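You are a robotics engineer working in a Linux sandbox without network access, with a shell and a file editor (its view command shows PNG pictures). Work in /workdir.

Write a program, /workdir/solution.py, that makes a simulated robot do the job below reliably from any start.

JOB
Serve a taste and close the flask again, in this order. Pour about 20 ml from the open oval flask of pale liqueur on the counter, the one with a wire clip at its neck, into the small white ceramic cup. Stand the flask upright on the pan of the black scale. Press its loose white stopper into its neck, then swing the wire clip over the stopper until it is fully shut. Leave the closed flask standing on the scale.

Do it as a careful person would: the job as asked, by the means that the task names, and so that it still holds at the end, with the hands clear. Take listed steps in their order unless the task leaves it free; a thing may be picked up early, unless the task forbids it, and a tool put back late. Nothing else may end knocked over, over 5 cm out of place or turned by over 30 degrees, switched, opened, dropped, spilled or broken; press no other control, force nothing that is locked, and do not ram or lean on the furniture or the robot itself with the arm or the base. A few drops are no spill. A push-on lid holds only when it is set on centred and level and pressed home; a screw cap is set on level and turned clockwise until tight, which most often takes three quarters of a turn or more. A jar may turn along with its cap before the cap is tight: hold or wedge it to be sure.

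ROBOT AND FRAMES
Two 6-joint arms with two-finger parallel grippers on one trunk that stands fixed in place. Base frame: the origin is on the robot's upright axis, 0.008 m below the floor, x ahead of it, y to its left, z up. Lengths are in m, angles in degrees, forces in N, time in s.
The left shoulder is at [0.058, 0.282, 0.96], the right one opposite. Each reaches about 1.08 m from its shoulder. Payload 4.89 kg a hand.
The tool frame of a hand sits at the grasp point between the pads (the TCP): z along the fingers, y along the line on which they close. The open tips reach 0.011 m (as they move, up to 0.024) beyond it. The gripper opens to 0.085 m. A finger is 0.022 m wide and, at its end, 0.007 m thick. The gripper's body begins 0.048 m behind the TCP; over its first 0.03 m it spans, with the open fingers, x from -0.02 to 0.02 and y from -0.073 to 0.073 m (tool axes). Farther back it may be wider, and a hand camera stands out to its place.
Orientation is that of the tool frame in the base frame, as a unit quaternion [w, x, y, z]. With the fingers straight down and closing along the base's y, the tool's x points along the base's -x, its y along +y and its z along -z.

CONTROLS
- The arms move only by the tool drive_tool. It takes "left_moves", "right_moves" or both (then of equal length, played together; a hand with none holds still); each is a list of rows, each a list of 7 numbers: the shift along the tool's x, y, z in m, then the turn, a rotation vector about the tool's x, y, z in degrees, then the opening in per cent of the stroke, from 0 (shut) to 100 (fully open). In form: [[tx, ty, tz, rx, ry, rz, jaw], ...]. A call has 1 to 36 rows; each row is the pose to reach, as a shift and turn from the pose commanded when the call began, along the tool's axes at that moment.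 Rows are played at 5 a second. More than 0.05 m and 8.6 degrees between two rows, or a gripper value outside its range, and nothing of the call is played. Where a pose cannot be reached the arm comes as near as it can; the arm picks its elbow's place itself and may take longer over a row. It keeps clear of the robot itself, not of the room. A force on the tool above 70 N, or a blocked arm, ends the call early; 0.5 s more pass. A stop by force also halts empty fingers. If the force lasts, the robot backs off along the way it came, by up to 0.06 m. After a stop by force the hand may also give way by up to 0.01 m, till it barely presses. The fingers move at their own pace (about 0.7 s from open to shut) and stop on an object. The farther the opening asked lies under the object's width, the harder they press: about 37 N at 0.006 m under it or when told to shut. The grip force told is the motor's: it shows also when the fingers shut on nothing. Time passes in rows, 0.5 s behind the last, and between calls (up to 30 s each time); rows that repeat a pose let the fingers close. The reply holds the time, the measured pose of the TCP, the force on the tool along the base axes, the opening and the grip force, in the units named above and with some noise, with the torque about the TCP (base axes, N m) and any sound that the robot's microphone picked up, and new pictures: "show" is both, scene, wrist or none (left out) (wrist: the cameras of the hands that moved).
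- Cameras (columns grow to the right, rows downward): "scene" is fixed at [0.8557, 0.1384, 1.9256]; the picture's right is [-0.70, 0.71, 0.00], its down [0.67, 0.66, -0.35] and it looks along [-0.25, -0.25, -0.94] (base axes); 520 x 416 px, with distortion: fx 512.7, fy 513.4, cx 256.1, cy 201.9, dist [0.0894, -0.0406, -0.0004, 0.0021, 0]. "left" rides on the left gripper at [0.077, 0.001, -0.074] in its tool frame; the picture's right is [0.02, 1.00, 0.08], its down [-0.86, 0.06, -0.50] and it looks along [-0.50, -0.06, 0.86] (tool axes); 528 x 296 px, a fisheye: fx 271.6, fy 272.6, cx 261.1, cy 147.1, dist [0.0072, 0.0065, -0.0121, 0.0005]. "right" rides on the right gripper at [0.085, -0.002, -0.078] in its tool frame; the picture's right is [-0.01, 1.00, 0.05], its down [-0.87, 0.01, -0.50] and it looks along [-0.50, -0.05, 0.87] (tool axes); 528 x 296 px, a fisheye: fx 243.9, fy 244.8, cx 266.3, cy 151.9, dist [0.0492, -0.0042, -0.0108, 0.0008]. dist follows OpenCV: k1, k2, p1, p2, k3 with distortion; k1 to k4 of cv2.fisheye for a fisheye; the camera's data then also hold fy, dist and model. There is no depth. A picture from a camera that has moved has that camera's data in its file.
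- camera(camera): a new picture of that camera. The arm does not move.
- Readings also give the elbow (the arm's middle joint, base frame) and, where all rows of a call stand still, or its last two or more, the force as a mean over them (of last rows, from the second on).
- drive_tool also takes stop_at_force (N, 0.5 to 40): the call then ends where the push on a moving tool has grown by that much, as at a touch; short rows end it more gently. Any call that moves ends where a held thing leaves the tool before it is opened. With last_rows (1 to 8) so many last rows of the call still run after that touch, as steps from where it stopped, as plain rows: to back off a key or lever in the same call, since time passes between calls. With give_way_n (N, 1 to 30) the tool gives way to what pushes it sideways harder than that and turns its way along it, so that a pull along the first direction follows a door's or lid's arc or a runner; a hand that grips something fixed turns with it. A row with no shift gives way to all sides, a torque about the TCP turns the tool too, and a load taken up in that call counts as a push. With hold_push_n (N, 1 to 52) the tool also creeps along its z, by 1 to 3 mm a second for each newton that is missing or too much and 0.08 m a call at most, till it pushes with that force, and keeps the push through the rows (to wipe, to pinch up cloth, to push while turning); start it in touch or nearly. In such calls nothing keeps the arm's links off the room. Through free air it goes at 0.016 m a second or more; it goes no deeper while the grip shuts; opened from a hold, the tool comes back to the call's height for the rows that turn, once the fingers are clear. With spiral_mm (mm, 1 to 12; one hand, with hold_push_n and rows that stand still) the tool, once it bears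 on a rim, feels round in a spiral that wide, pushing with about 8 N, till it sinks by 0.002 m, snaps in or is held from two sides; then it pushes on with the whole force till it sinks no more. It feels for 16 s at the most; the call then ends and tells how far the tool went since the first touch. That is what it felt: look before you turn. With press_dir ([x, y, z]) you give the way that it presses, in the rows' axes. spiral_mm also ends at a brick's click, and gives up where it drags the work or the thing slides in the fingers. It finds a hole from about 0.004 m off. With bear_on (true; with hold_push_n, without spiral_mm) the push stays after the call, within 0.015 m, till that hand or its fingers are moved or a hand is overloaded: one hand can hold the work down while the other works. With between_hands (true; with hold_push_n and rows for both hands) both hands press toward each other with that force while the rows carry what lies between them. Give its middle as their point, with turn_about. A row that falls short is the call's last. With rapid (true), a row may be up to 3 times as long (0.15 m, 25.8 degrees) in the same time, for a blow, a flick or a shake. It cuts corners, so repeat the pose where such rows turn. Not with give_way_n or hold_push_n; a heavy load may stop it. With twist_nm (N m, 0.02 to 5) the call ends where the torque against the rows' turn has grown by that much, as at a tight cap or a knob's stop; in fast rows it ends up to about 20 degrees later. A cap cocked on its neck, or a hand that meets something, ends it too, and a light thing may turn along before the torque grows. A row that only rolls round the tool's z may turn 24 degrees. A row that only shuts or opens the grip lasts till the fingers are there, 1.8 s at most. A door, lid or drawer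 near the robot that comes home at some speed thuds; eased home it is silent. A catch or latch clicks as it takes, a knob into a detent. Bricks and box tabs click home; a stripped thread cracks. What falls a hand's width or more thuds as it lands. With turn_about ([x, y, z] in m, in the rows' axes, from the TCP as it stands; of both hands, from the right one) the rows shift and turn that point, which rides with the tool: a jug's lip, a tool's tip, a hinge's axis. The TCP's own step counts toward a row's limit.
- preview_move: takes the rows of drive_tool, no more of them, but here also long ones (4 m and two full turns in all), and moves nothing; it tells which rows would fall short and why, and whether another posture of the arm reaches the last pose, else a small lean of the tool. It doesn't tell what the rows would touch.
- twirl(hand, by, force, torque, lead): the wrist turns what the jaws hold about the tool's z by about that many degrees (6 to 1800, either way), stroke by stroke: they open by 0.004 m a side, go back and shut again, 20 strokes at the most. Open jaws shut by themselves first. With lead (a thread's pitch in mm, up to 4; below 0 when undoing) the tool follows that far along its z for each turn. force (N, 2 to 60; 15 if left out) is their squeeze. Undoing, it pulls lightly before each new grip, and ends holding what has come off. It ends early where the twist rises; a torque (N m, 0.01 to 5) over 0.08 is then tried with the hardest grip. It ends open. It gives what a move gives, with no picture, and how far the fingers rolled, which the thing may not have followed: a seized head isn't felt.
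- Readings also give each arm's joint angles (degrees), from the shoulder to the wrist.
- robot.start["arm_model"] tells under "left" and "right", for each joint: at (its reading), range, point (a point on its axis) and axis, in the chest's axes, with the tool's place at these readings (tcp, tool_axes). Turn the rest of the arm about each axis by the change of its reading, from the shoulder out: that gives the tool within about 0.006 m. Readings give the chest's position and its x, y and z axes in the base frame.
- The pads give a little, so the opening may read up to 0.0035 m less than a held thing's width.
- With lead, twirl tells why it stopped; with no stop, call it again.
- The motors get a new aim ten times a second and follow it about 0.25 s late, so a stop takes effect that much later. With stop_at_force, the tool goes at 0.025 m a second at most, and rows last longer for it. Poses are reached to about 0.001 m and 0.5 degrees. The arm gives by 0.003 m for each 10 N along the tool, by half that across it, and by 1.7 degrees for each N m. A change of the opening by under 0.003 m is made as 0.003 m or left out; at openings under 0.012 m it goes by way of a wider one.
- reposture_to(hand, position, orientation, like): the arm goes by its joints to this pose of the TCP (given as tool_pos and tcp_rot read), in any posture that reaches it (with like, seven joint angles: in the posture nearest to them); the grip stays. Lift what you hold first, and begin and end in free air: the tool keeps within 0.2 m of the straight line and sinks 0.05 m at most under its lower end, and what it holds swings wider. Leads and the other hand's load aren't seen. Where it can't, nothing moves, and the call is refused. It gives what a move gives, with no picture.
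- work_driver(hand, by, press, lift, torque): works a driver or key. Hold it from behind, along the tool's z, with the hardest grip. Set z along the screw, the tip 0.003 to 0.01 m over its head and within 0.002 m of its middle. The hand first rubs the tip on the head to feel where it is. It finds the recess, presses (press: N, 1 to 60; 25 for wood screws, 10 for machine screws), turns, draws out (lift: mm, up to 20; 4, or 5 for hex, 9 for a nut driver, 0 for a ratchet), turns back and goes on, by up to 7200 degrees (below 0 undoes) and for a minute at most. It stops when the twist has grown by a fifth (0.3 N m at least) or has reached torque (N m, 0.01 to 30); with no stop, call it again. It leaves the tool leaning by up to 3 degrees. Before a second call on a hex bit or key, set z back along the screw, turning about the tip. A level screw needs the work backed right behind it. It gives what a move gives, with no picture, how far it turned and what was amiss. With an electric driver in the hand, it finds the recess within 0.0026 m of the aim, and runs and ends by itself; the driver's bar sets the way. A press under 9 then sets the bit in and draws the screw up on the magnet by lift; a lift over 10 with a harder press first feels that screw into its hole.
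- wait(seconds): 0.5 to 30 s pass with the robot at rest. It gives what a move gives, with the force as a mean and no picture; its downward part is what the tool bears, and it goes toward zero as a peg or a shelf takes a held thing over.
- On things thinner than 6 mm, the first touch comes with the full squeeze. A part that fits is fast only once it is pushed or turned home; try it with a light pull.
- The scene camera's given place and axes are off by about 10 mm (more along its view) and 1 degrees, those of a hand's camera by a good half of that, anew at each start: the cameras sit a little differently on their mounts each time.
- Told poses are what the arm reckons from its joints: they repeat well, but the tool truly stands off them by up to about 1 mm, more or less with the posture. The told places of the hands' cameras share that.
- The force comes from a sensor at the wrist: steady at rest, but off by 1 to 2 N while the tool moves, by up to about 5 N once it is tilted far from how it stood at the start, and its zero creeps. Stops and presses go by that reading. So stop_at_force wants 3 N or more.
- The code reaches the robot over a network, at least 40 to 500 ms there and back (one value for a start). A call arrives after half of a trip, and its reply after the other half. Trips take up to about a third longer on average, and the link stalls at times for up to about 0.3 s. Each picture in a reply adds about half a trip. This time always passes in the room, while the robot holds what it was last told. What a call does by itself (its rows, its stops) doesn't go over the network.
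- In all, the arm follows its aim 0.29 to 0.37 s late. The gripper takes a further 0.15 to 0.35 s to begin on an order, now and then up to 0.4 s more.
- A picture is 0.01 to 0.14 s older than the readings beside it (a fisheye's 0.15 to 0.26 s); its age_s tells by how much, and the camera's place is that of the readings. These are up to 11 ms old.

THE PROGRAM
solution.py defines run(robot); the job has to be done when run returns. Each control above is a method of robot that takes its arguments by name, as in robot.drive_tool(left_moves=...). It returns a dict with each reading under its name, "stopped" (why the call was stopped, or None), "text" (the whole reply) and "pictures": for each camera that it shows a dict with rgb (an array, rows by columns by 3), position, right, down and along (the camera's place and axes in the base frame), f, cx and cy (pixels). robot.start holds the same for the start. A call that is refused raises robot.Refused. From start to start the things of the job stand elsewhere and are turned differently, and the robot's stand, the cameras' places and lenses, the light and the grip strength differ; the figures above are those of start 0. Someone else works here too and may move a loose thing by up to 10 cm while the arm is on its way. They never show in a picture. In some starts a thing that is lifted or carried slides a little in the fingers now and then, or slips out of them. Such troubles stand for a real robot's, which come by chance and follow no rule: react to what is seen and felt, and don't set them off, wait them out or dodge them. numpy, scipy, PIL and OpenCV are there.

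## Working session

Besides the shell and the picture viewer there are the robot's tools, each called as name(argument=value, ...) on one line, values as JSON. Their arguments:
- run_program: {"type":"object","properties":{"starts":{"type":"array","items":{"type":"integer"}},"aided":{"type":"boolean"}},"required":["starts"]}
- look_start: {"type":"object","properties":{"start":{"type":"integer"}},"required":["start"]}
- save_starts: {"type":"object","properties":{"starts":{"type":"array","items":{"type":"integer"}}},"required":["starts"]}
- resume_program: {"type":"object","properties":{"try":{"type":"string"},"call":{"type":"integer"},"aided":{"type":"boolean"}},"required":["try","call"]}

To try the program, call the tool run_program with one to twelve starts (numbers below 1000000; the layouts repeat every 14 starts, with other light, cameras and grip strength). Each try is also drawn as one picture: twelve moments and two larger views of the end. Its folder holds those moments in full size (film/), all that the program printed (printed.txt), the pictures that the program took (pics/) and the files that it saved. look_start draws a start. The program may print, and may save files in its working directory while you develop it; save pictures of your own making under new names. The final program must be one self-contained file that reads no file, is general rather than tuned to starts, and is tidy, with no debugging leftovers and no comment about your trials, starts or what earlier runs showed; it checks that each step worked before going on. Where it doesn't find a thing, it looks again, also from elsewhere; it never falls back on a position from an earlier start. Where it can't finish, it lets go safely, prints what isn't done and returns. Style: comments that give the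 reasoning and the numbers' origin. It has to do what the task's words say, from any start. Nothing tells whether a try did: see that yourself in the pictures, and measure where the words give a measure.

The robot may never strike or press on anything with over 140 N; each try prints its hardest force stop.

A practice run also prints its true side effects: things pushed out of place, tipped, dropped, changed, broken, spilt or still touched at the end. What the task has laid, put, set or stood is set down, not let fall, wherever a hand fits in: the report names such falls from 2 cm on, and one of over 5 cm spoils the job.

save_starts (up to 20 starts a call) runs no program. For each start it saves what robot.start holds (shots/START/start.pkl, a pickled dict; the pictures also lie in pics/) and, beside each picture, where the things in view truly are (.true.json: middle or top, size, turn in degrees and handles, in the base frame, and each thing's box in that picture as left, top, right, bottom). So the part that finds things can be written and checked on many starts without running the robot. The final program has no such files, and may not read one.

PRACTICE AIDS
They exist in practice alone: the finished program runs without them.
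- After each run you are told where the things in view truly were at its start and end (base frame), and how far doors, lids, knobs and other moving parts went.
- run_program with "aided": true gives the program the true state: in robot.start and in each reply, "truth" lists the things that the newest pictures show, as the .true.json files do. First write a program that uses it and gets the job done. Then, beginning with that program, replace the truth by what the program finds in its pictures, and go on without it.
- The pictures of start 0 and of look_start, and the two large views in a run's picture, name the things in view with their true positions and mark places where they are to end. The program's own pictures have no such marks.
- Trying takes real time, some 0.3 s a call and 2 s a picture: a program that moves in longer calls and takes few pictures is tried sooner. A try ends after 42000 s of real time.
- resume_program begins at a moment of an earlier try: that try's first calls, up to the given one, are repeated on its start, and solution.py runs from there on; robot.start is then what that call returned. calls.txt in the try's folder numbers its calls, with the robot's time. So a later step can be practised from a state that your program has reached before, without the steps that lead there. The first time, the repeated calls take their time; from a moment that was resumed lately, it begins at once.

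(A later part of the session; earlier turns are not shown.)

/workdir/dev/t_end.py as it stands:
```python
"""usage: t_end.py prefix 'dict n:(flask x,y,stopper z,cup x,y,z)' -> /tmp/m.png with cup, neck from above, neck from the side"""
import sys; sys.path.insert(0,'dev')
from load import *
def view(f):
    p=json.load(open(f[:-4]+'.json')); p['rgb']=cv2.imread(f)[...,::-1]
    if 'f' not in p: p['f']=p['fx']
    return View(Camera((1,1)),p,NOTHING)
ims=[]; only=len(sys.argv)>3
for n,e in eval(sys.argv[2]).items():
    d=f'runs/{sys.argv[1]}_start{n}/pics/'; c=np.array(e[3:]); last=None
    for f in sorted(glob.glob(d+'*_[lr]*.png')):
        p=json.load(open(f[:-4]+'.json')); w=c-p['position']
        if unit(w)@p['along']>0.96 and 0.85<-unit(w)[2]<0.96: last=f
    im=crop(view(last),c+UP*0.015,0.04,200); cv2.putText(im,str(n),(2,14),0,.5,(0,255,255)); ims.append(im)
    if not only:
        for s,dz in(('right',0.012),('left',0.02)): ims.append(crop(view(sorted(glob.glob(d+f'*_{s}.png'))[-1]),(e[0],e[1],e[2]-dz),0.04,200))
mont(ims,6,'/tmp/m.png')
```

run_program(starts=[28000,28001,70002,70004,140005,140006,420007,420008,700010,700012,980000,980001])

```text
start 28000: the program ran to its end; ended at 493 s after 237 calls; force stops 0; side effects: none; picture: runs/049_start28000/film.png
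truly, at the start (base frame, m): large clip top flask middle [0.786, 0.139, 0.949], turned 13.0 degrees; ceramic tasting cup middle [0.643, 0.173, 0.887], turned -179.0 degrees; kitchen scale pan top [0.863, -0.131, 0.876], turned -88.0 degrees; wire clip middle [0.792, 0.114, 1.016], turned to 85.0 degrees (shut 0.0, open 85.0)
truly, at the end (base frame, m): large clip top flask middle [0.855, -0.139, 0.967], turned -35.0 degrees; ceramic tasting cup middle [0.643, 0.173, 0.887], turned -179.0 degrees; kitchen scale pan top [0.863, -0.131, 0.876], turned -88.0 degrees; wire clip middle [0.855, -0.139, 1.058], turned to 0.0 degrees (shut 0.0, open 85.0); bottle stopper middle [0.855, -0.139, 1.061], turned -115.0 degrees; kitchen scale tare button middle [0.761, -0.19, 0.877], slid to -0.0 (shut 0.0, open 0.002)
truly, parts that move: wire clip turns from 0 (shut) to 85 (open) degrees: 85 at the start, -0 to 85 on the way, 0 at the end; top base unit drawer slides from 0 (shut) to 475 (open) mm: 0 at the start, 0 to 0 on the way, 0 at the end; kitchen scale tare button slides from 0 (shut) to 2 (open) mm: -0 at the start, -0 to -0 on the way, -0 at the end; second top base unit drawer slides from 0 (shut) to 475 (open) mm: 0 at the start, 0 to 0 on the way, 0 at the end
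Done: the cup holds about 20 ml, and the closed flask is on the scale.

start 28001: the program ran to its end; ended at 510 s after 213 calls; force stops 0; side effects: none; picture: runs/049_start28001/film.png
truly, at the start (base frame, m): large clip top flask middle [0.665, 0.025, 0.942], turned -28.0 degrees; ceramic tasting cup middle [0.849, 0.042, 0.88], turned 112.0 degrees; kitchen scale pan top [0.885, -0.254, 0.869], turned -73.0 degrees; wire clip middle [0.653, 0.002, 1.009], turned to 85.0 degrees (shut 0.0, open 85.0)
truly, at the end (base frame, m): large clip top flask middle [0.858, -0.243, 0.96], turned -40.0 degrees; ceramic tasting cup middle [0.849, 0.042, 0.88], turned 112.0 degrees; kitchen scale pan top [0.885, -0.254, 0.869], turned -73.0 degrees; wire clip middle [0.858, -0.243, 1.05], turned to 0.0 degrees (shut 0.0, open 85.0); bottle stopper middle [0.858, -0.243, 1.053], turned -146.0 degrees
truly, parts that move: wire clip turns from 0 (shut) to 85 (open) degrees: 85 at the start, -0 to 85 on the way, 0 at the end; top base unit drawer slides from 0 (shut) to 475 (open) mm: 0 at the start, 0 to 0 on the way, 0 at the end; kitchen scale tare button slides from 0 (shut) to 2 (open) mm: -0 at the start, -0 to -0 on the way, -0 at the end; second base unit drawer slides from 0 (shut) to 475 (open) mm: 0 at the start, 0 to 0 on the way, 0 at the end; second top base unit drawer slides from 0 (shut) to 475 (open) mm: 0 at the start, 0 to 0 on the way, 0 at the end; second second base unit drawer slides from 0 (shut) to 475 (open) mm: 0 at the start, 0 to 0 on the way, 0 at the end
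Done: the cup holds about 19 ml, and the closed flask is on the scale.

start 70002: the program ran to its end; ended at 562 s after 242 calls; force stops 0; side effects: none; picture: runs/049_start70002/film.png
truly, at the start (base frame, m): large clip top flask middle [0.811, -0.103, 0.949], turned -110.0 degrees; ceramic tasting cup middle [0.676, 0.021, 0.888], turned -44.0 degrees; kitchen scale pan top [0.796, -0.368, 0.876], turned -99.0 degrees; wire clip middle [0.786, -0.095, 1.017], turned to 85.0 degrees (shut 0.0, open 85.0); kitchen scale tare button middle [0.684, -0.405, 0.877], slid to -0.0 (shut 0.0, open 0.002)
truly, at the end (base frame, m): large clip top flask middle [0.768, -0.334, 0.967], turned 142.0 degrees; ceramic tasting cup middle [0.676, 0.021, 0.888], turned -44.0 degrees; kitchen scale pan top [0.796, -0.368, 0.876], turned -99.0 degrees; wire clip middle [0.768, -0.334, 1.058], turned to 0.0 degrees (shut 0.0, open 85.0); bottle stopper middle [0.768, -0.334, 1.061], turned -54.0 degrees; kitchen scale tare button middle [0.684, -0.405, 0.877], slid to -0.0 (shut 0.0, open 0.002); kitchen scale middle [0.778, -0.365, 0.867], turned -99.0 degrees
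truly, parts that move: wire clip turns from 0 (shut) to 85 (open) degrees: 85 at the start, -0 to 85 on the way, 0 at the end; kitchen scale tare button slides from 0 (shut) to 2 (open) mm: -0 at the start, -0 to -0 on the way, -0 at the end; top base unit drawer slides from 0 (shut) to 475 (open) mm: 0 at the start, 0 to 0 on the way, 0 at the end
Done: the cup holds about 20 ml, and the closed flask is on the scale.

start 70004: the program ran to its end; ended at 654 s after 310 calls; force stops 0; side effects: none; picture: runs/049_start70004/film.png
truly, at the start (base frame, m): large clip top flask middle [0.856, -0.079, 0.941], turned 95.0 degrees; ceramic tasting cup middle [0.735, 0.159, 0.879], turned -97.0 degrees; kitchen scale pan top [0.825, -0.227, 0.868], turned -105.0 degrees; wire clip middle [0.882, -0.077, 1.008], turned to 85.0 degrees (shut 0.0, open 85.0); kitchen scale tare button middle [0.71, -0.252, 0.869], slid to -0.0 (shut 0.0, open 0.002)
truly, at the end (base frame, m): large clip top flask middle [0.821, -0.232, 0.959], turned -29.0 degrees; ceramic tasting cup middle [0.735, 0.159, 0.879], turned -97.0 degrees; kitchen scale pan top [0.825, -0.227, 0.868], turned -105.0 degrees; wire clip middle [0.821, -0.232, 1.05], turned to 0.0 degrees (shut 0.0, open 85.0); bottle stopper middle [0.821, -0.232, 1.053], turned -91.0 degrees; kitchen scale tare button middle [0.71, -0.253, 0.869], slid to -0.0 (shut 0.0, open 0.002)
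truly, parts that move: wire clip turns from 0 (shut) to 85 (open) degrees: 85 at the start, 0 to 85 on the way, 0 at the end; kitchen scale tare button slides from 0 (shut) to 2 (open) mm: -0 at the start, -0 to -0 on the way, -0 at the end; top base unit drawer slides from 0 (shut) to 475 (open) mm: 0 at the start, 0 to 0 on the way, 0 at the end; second base unit drawer slides from 0 (shut) to 475 (open) mm: 0 at the start, 0 to 0 on the way, 0 at the end; second top base unit drawer slides from 0 (shut) to 475 (open) mm: 0 at the start, 0 to 0 on the way, 0 at the end
Done: the cup holds about 21 ml, and the closed flask is on the scale.

start 140005: the program ran to its end; ended at 492 s after 211 calls; force stops 0; side effects: none; picture: runs/049_start140005/film.png
truly, at the start (base frame, m): large clip top flask middle [0.746, 0.111, 0.948], turned 113.0 degrees; ceramic tasting cup middle [0.712, 0.303, 0.886], turned 45.0 degrees; kitchen scale pan top [0.886, -0.159, 0.875], turned -70.0 degrees; wire clip middle [0.77, 0.121, 1.015], turned to 85.0 degrees (shut 0.0, open 85.0)
truly, at the end (base frame, m): large clip top flask middle [0.858, -0.141, 0.966], turned 143.0 degrees; ceramic tasting cup middle [0.712, 0.303, 0.886], turned 45.0 degrees; kitchen scale pan top [0.886, -0.159, 0.875], turned -70.0 degrees; wire clip middle [0.858, -0.141, 1.057], turned to 0.0 degrees (shut 0.0, open 85.0); bottle stopper middle [0.858, -0.141, 1.06], turned -100.0 degrees
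truly, parts that move: wire clip turns from 0 (shut) to 85 (open) degrees: 85 at the start, -0 to 85 on the way, 0 at the end; top base unit drawer slides from 0 (shut) to 475 (open) mm: 0 at the start, 0 to 0 on the way, 0 at the end; kitchen scale tare button slides from 0 (shut) to 2 (open) mm: -0 at the start, -0 to -0 on the way, -0 at the end; second base unit drawer slides from 0 (shut) to 475 (open) mm: 0 at the start, 0 to 0 on the way, 0 at the end
Done: the cup holds about 20 ml, and the closed flask is on the scale.

start 140006: the program ran to its end; ended at 697 s after 281 calls; force stops 0; side effects: none; picture: runs/049_start140006/film.png
truly, at the start (base frame, m): large clip top flask middle [0.778, 0.259, 0.936], turned 66.0 degrees; ceramic tasting cup middle [0.805, 0.381, 0.874], turned -30.0 degrees; kitchen scale pan top [0.843, -0.099, 0.863], turned -73.0 degrees; wire clip middle [0.802, 0.249, 1.003], turned to 85.0 degrees (shut 0.0, open 85.0)
truly, at the end (base frame, m): large clip top flask middle [0.838, -0.105, 0.954], turned -30.0 degrees; ceramic tasting cup middle [0.805, 0.381, 0.874], turned -30.0 degrees; kitchen scale pan top [0.843, -0.099, 0.863], turned -73.0 degrees; wire clip middle [0.838, -0.105, 1.045], turned to 0.0 degrees (shut 0.0, open 85.0); bottle stopper middle [0.838, -0.105, 1.048], turned -137.0 degrees
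truly, parts that move: wire clip turns from 0 (shut) to 85 (open) degrees: 85 at the start, -0 to 85 on the way, 0 at the end; top base unit drawer slides from 0 (shut) to 475 (open) mm: 0 at the start, 0 to 0 on the way, 0 at the end; kitchen scale tare button slides from 0 (shut) to 2 (open) mm: -0 at the start, -0 to -0 on the way, -0 at the end; second top base unit drawer slides from 0 (shut) to 475 (open) mm: 0 at the start, 0 to 0 on the way, 0 at the end
Done: the cup holds about 20 ml, and the closed flask is on the scale.

start 420007: the program ran to its end; ended at 625 s after 277 calls; force stops 0; side effects: none; picture: runs/049_start420007/film.png
truly, at the start (base frame, m): large clip top flask middle [0.67, 0.141, 0.947], turned -82.0 degrees; ceramic tasting cup middle [0.683, 0.26, 0.885], turned 57.0 degrees; kitchen scale pan top [0.874, -0.194, 0.874], turned -74.0 degrees; wire clip middle [0.644, 0.138, 1.014], turned to 85.0 degrees (shut 0.0, open 85.0)
truly, at the end (base frame, m): large clip top flask middle [0.873, -0.192, 0.965], turned 147.0 degrees; ceramic tasting cup middle [0.683, 0.26, 0.885], turned 57.0 degrees; kitchen scale pan top [0.874, -0.194, 0.874], turned -74.0 degrees; wire clip middle [0.873, -0.192, 1.055], turned to 0.0 degrees (shut 0.0, open 85.0); bottle stopper middle [0.873, -0.192, 1.058], turned -126.0 degrees
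truly, parts that move: wire clip turns from 0 (shut) to 85 (open) degrees: 85 at the start, -0 to 85 on the way, 0 at the end; top base unit drawer slides from 0 (shut) to 475 (open) mm: 0 at the start, 0 to 0 on the way, 0 at the end; kitchen scale tare button slides from 0 (shut) to 2 (open) mm: -0 at the start, -0 to -0 on the way, -0 at the end; second base unit drawer slides from 0 (shut) to 475 (open) mm: 0 at the start, 0 to 0 on the way, 0 at the end; second top base unit drawer slides from 0 (shut) to 475 (open) mm: 0 at the start, 0 to 0 on the way, 0 at the end
Done: the cup holds about 21 ml, and the closed flask is on the scale.

start 420008: the program ran to its end; ended at 590 s after 245 calls; force stops 0; side effects: none; picture: runs/049_start420008/film.png
truly, at the start (base frame, m): large clip top flask middle [0.741, 0.129, 0.949], turned 17.0 degrees; ceramic tasting cup middle [0.763, 0.278, 0.887], turned -180.0 degrees; kitchen scale pan top [0.891, -0.091, 0.876], turned -80.0 degrees; wire clip middle [0.748, 0.105, 1.016], turned to 85.0 degrees (shut 0.0, open 85.0)
truly, at the end (base frame, m): large clip top flask middle [0.885, -0.1, 0.967], turned -20.0 degrees; ceramic tasting cup middle [0.763, 0.278, 0.887], turned -180.0 degrees; kitchen scale pan top [0.891, -0.091, 0.876], turned -80.0 degrees; wire clip middle [0.885, -0.1, 1.058], turned to 0.0 degrees (shut 0.0, open 85.0)
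truly, parts that move: wire clip turns from 0 (shut) to 85 (open) degrees: 85 at the start, -0 to 85 on the way, 0 at the end; top base unit drawer slides from 0 (shut) to 475 (open) mm: 0 at the start, 0 to 0 on the way, 0 at the end; kitchen scale tare button slides from 0 (shut) to 2 (open) mm: -0 at the start, -0 to -0 on the way, -0 at the end; second top base unit drawer slides from 0 (shut) to 475 (open) mm: 0 at the start, 0 to 0 on the way, 0 at the end; second base unit drawer slides from 0 (shut) to 475 (open) mm: 0 at the start, 0 to 0 on the way, 0 at the end
Done: the cup holds about 20 ml, and the closed flask is on the scale.

start 700010: the program ran to its end; ended at 677 s after 278 calls; force stops 0; side effects: none; picture: runs/049_start700010/film.png
truly, at the start (base frame, m): large clip top flask middle [0.764, 0.217, 0.931], turned 85.0 degrees; ceramic tasting cup middle [0.837, 0.368, 0.869], turned 115.0 degrees; kitchen scale pan top [0.899, -0.142, 0.858], turned -74.0 degrees; wire clip middle [0.789, 0.215, 0.998], turned to 85.0 degrees (shut 0.0, open 85.0)
truly, at the end (base frame, m): large clip top flask middle [0.877, -0.124, 0.949], turned 144.0 degrees; ceramic tasting cup middle [0.837, 0.368, 0.869], turned 115.0 degrees; kitchen scale pan top [0.899, -0.142, 0.858], turned -74.0 degrees; wire clip middle [0.877, -0.124, 1.04], turned to 0.0 degrees (shut 0.0, open 85.0)
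truly, parts that move: wire clip turns from 0 (shut) to 85 (open) degrees: 85 at the start, -0 to 85 on the way, 0 at the end; kitchen scale tare button slides from 0 (shut) to 2 (open) mm: -0 at the start, -0 to -0 on the way, -0 at the end; second base unit drawer slides from 0 (shut) to 475 (open) mm: 0 at the start, 0 to 0 on the way, 0 at the end; top base unit drawer slides from 0 (shut) to 475 (open) mm: 0 at the start, 0 to 0 on the way, 0 at the end
Done: the cup holds about 19 ml, and the closed flask is on the scale.

start 700012: the program ran to its end; ended at 589 s after 262 calls; force stops 0; side effects: none; picture: runs/049_start700012/film.png
truly, at the start (base frame, m): large clip top flask middle [0.596, -0.073, 0.938], turned -73.0 degrees; ceramic tasting cup middle [0.58, 0.057, 0.876], turned 160.0 degrees; kitchen scale pan top [0.777, -0.293, 0.865], turned -94.0 degrees; wire clip middle [0.571, -0.081, 1.005], turned to 85.0 degrees (shut 0.0, open 85.0); kitchen scale tare button middle [0.669, -0.34, 0.866], slid to -0.0 (shut 0.0, open 0.002); kitchen scale middle [0.759, -0.291, 0.856], turned -94.0 degrees
truly, at the end (base frame, m): large clip top flask middle [0.776, -0.294, 0.956], turned -47.0 degrees; ceramic tasting cup middle [0.58, 0.057, 0.876], turned 160.0 degrees; kitchen scale pan top [0.777, -0.293, 0.865], turned -94.0 degrees; wire clip middle [0.776, -0.294, 1.047], turned to 0.0 degrees (shut 0.0, open 85.0); bottle stopper middle [0.776, -0.294, 1.05], turned -64.0 degrees; kitchen scale tare button middle [0.669, -0.34, 0.866], slid to -0.0 (shut 0.0, open 0.002); kitchen scale middle [0.759, -0.291, 0.856], turned -94.0 degrees
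truly, parts that move: wire clip turns from 0 (shut) to 85 (open) degrees: 85 at the start, -0 to 85 on the way, 0 at the end; kitchen scale tare button slides from 0 (shut) to 2 (open) mm: -0 at the start, -0 to -0 on the way, -0 at the end; top base unit drawer slides from 0 (shut) to 475 (open) mm: 0 at the start, 0 to 0 on the way, 0 at the end; second base unit drawer slides from 0 (shut) to 475 (open) mm: 0 at the start, 0 to 0 on the way, 0 at the end
Done: the cup holds about 20 ml, and the closed flask is on the scale.

start 980000: the program ran to its end; ended at 503 s after 230 calls; force stops 0; side effects: none; picture: runs/049_start980000/film.png
truly, at the start (base frame, m): large clip top flask middle [0.786, 0.139, 0.949], turned 13.0 degrees; ceramic tasting cup middle [0.643, 0.173, 0.887], turned -179.0 degrees; kitchen scale pan top [0.863, -0.131, 0.876], turned -88.0 degrees; wire clip middle [0.792, 0.114, 1.016], turned to 85.0 degrees (shut 0.0, open 85.0); kitchen scale tare button middle [0.761, -0.19, 0.877], slid to -0.0 (shut 0.0, open 0.002)
truly, at the end (base frame, m): large clip top flask middle [0.861, -0.134, 0.967], turned -35.0 degrees; ceramic tasting cup middle [0.643, 0.173, 0.887], turned -179.0 degrees; kitchen scale pan top [0.863, -0.131, 0.876], turned -88.0 degrees; wire clip middle [0.861, -0.134, 1.058], turned to 0.0 degrees (shut 0.0, open 85.0); bottle stopper middle [0.861, -0.134, 1.061], turned -121.0 degrees; kitchen scale tare button middle [0.761, -0.19, 0.877], slid to -0.0 (shut 0.0, open 0.002)
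truly, parts that move: wire clip turns from 0 (shut) to 85 (open) degrees: 85 at the start, 0 to 85 on the way, 0 at the end; kitchen scale tare button slides from 0 (shut) to 2 (open) mm: -0 at the start, -0 to -0 on the way, -0 at the end; top base unit drawer slides from 0 (shut) to 475 (open) mm: 0 at the start, 0 to 0 on the way, 0 at the end; second top base unit drawer slides from 0 (shut) to 475 (open) mm: 0 at the start, 0 to 0 on the way, 0 at the end
Done: the cup holds about 20 ml, and the closed flask is on the scale.

start 980001: the program ran to its end; ended at 518 s after 249 calls; force stops 0; side effects: none; picture: runs/049_start980001/film.png
truly, at the start (base frame, m): large clip top flask middle [0.665, 0.025, 0.942], turned -28.0 degrees; ceramic tasting cup middle [0.849, 0.042, 0.88], turned 112.0 degrees; kitchen scale pan top [0.885, -0.254, 0.869], turned -73.0 degrees; wire clip middle [0.653, 0.002, 1.009], turned to 85.0 degrees (shut 0.0, open 85.0)
truly, at the end (base frame, m): large clip top flask middle [0.859, -0.237, 0.96], turned -37.0 degrees; ceramic tasting cup middle [0.849, 0.042, 0.88], turned 112.0 degrees; kitchen scale pan top [0.885, -0.254, 0.869], turned -73.0 degrees; wire clip middle [0.859, -0.237, 1.05], turned to 0.0 degrees (shut 0.0, open 85.0); bottle stopper middle [0.859, -0.237, 1.053], turned -139.0 degrees
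truly, parts that move: wire clip turns from 0 (shut) to 85 (open) degrees: 85 at the start, 0 to 85 on the way, 0 at the end; top base unit drawer slides from 0 (shut) to 475 (open) mm: 0 at the start, 0 to 0 on the way, 0 at the end; kitchen scale tare button slides from 0 (shut) to 2 (open) mm: -0 at the start, -0 to -0 on the way, -0 at the end; second base unit drawer slides from 0 (shut) to 475 (open) mm: 0 at the start, 0 to 0 on the way, 0 at the end; second top base unit drawer slides from 0 (shut) to 475 (open) mm: 0 at the start, 0 to 0 on the way, 0 at the end; second second base unit drawer slides from 0 (shut) to 475 (open) mm: 0 at the start, 0 to 0 on the way, 0 at the end
Done: the cup holds about 20 ml, and the closed flask is on the scale.
```

```bash
cd /workdir; export OMP_NUM_THREADS=1; cmp solution.py runs/049_start980001/solution.py && echo "solution.py is the tested file"; python dev/t_end.py 049 "{28000:(.855,-.139,1.061,.643,.173,.887),28001:(.858,-.243,1.053,.849,.042,.88),70002:(.768,-.334,1.061,.676,.021,.888),70004:(.821,-.232,1.053,.735,.159,.879),140005:(.858,-.141,1.06,.712,.303,.886),140006:(.838,-.105,1.048,.805,.381,.874),420007:(.873,-.192,1.058,.683,.26,.885),420008:(.885,-.1,1.061,.763,.278,.887),700010:(.877,-.124,1.043,.837,.368,.869),700012:(.776,-.294,1.05,.58,.057,.876),980000:(.861,-.134,1.061,.643,.173,.887),980001:(.859,-.237,1.053,.849,.042,.88)}"; cat runs/049_start*/printed.txt | sort | uniq -c
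```

```text
solution.py is the tested file
      2 Done: the cup holds about 19 ml, and the closed flask is on the scale.
      8 Done: the cup holds about 20 ml, and the closed flask is on the scale.
      2 Done: the cup holds about 21 ml, and the closed flask is on the scale.
```

View /tmp/m.png

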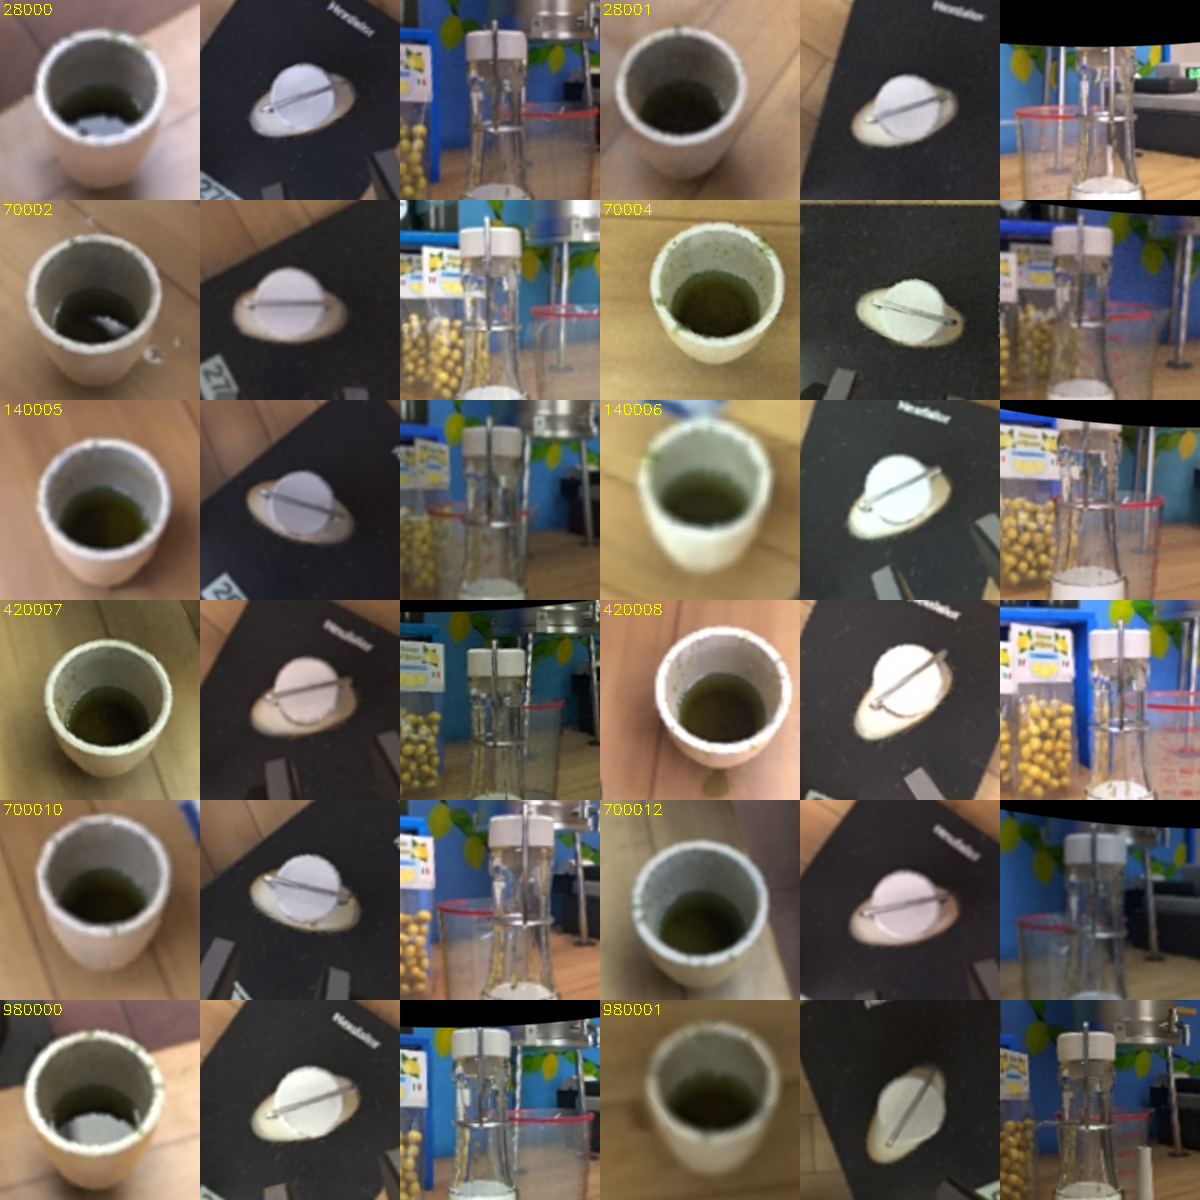

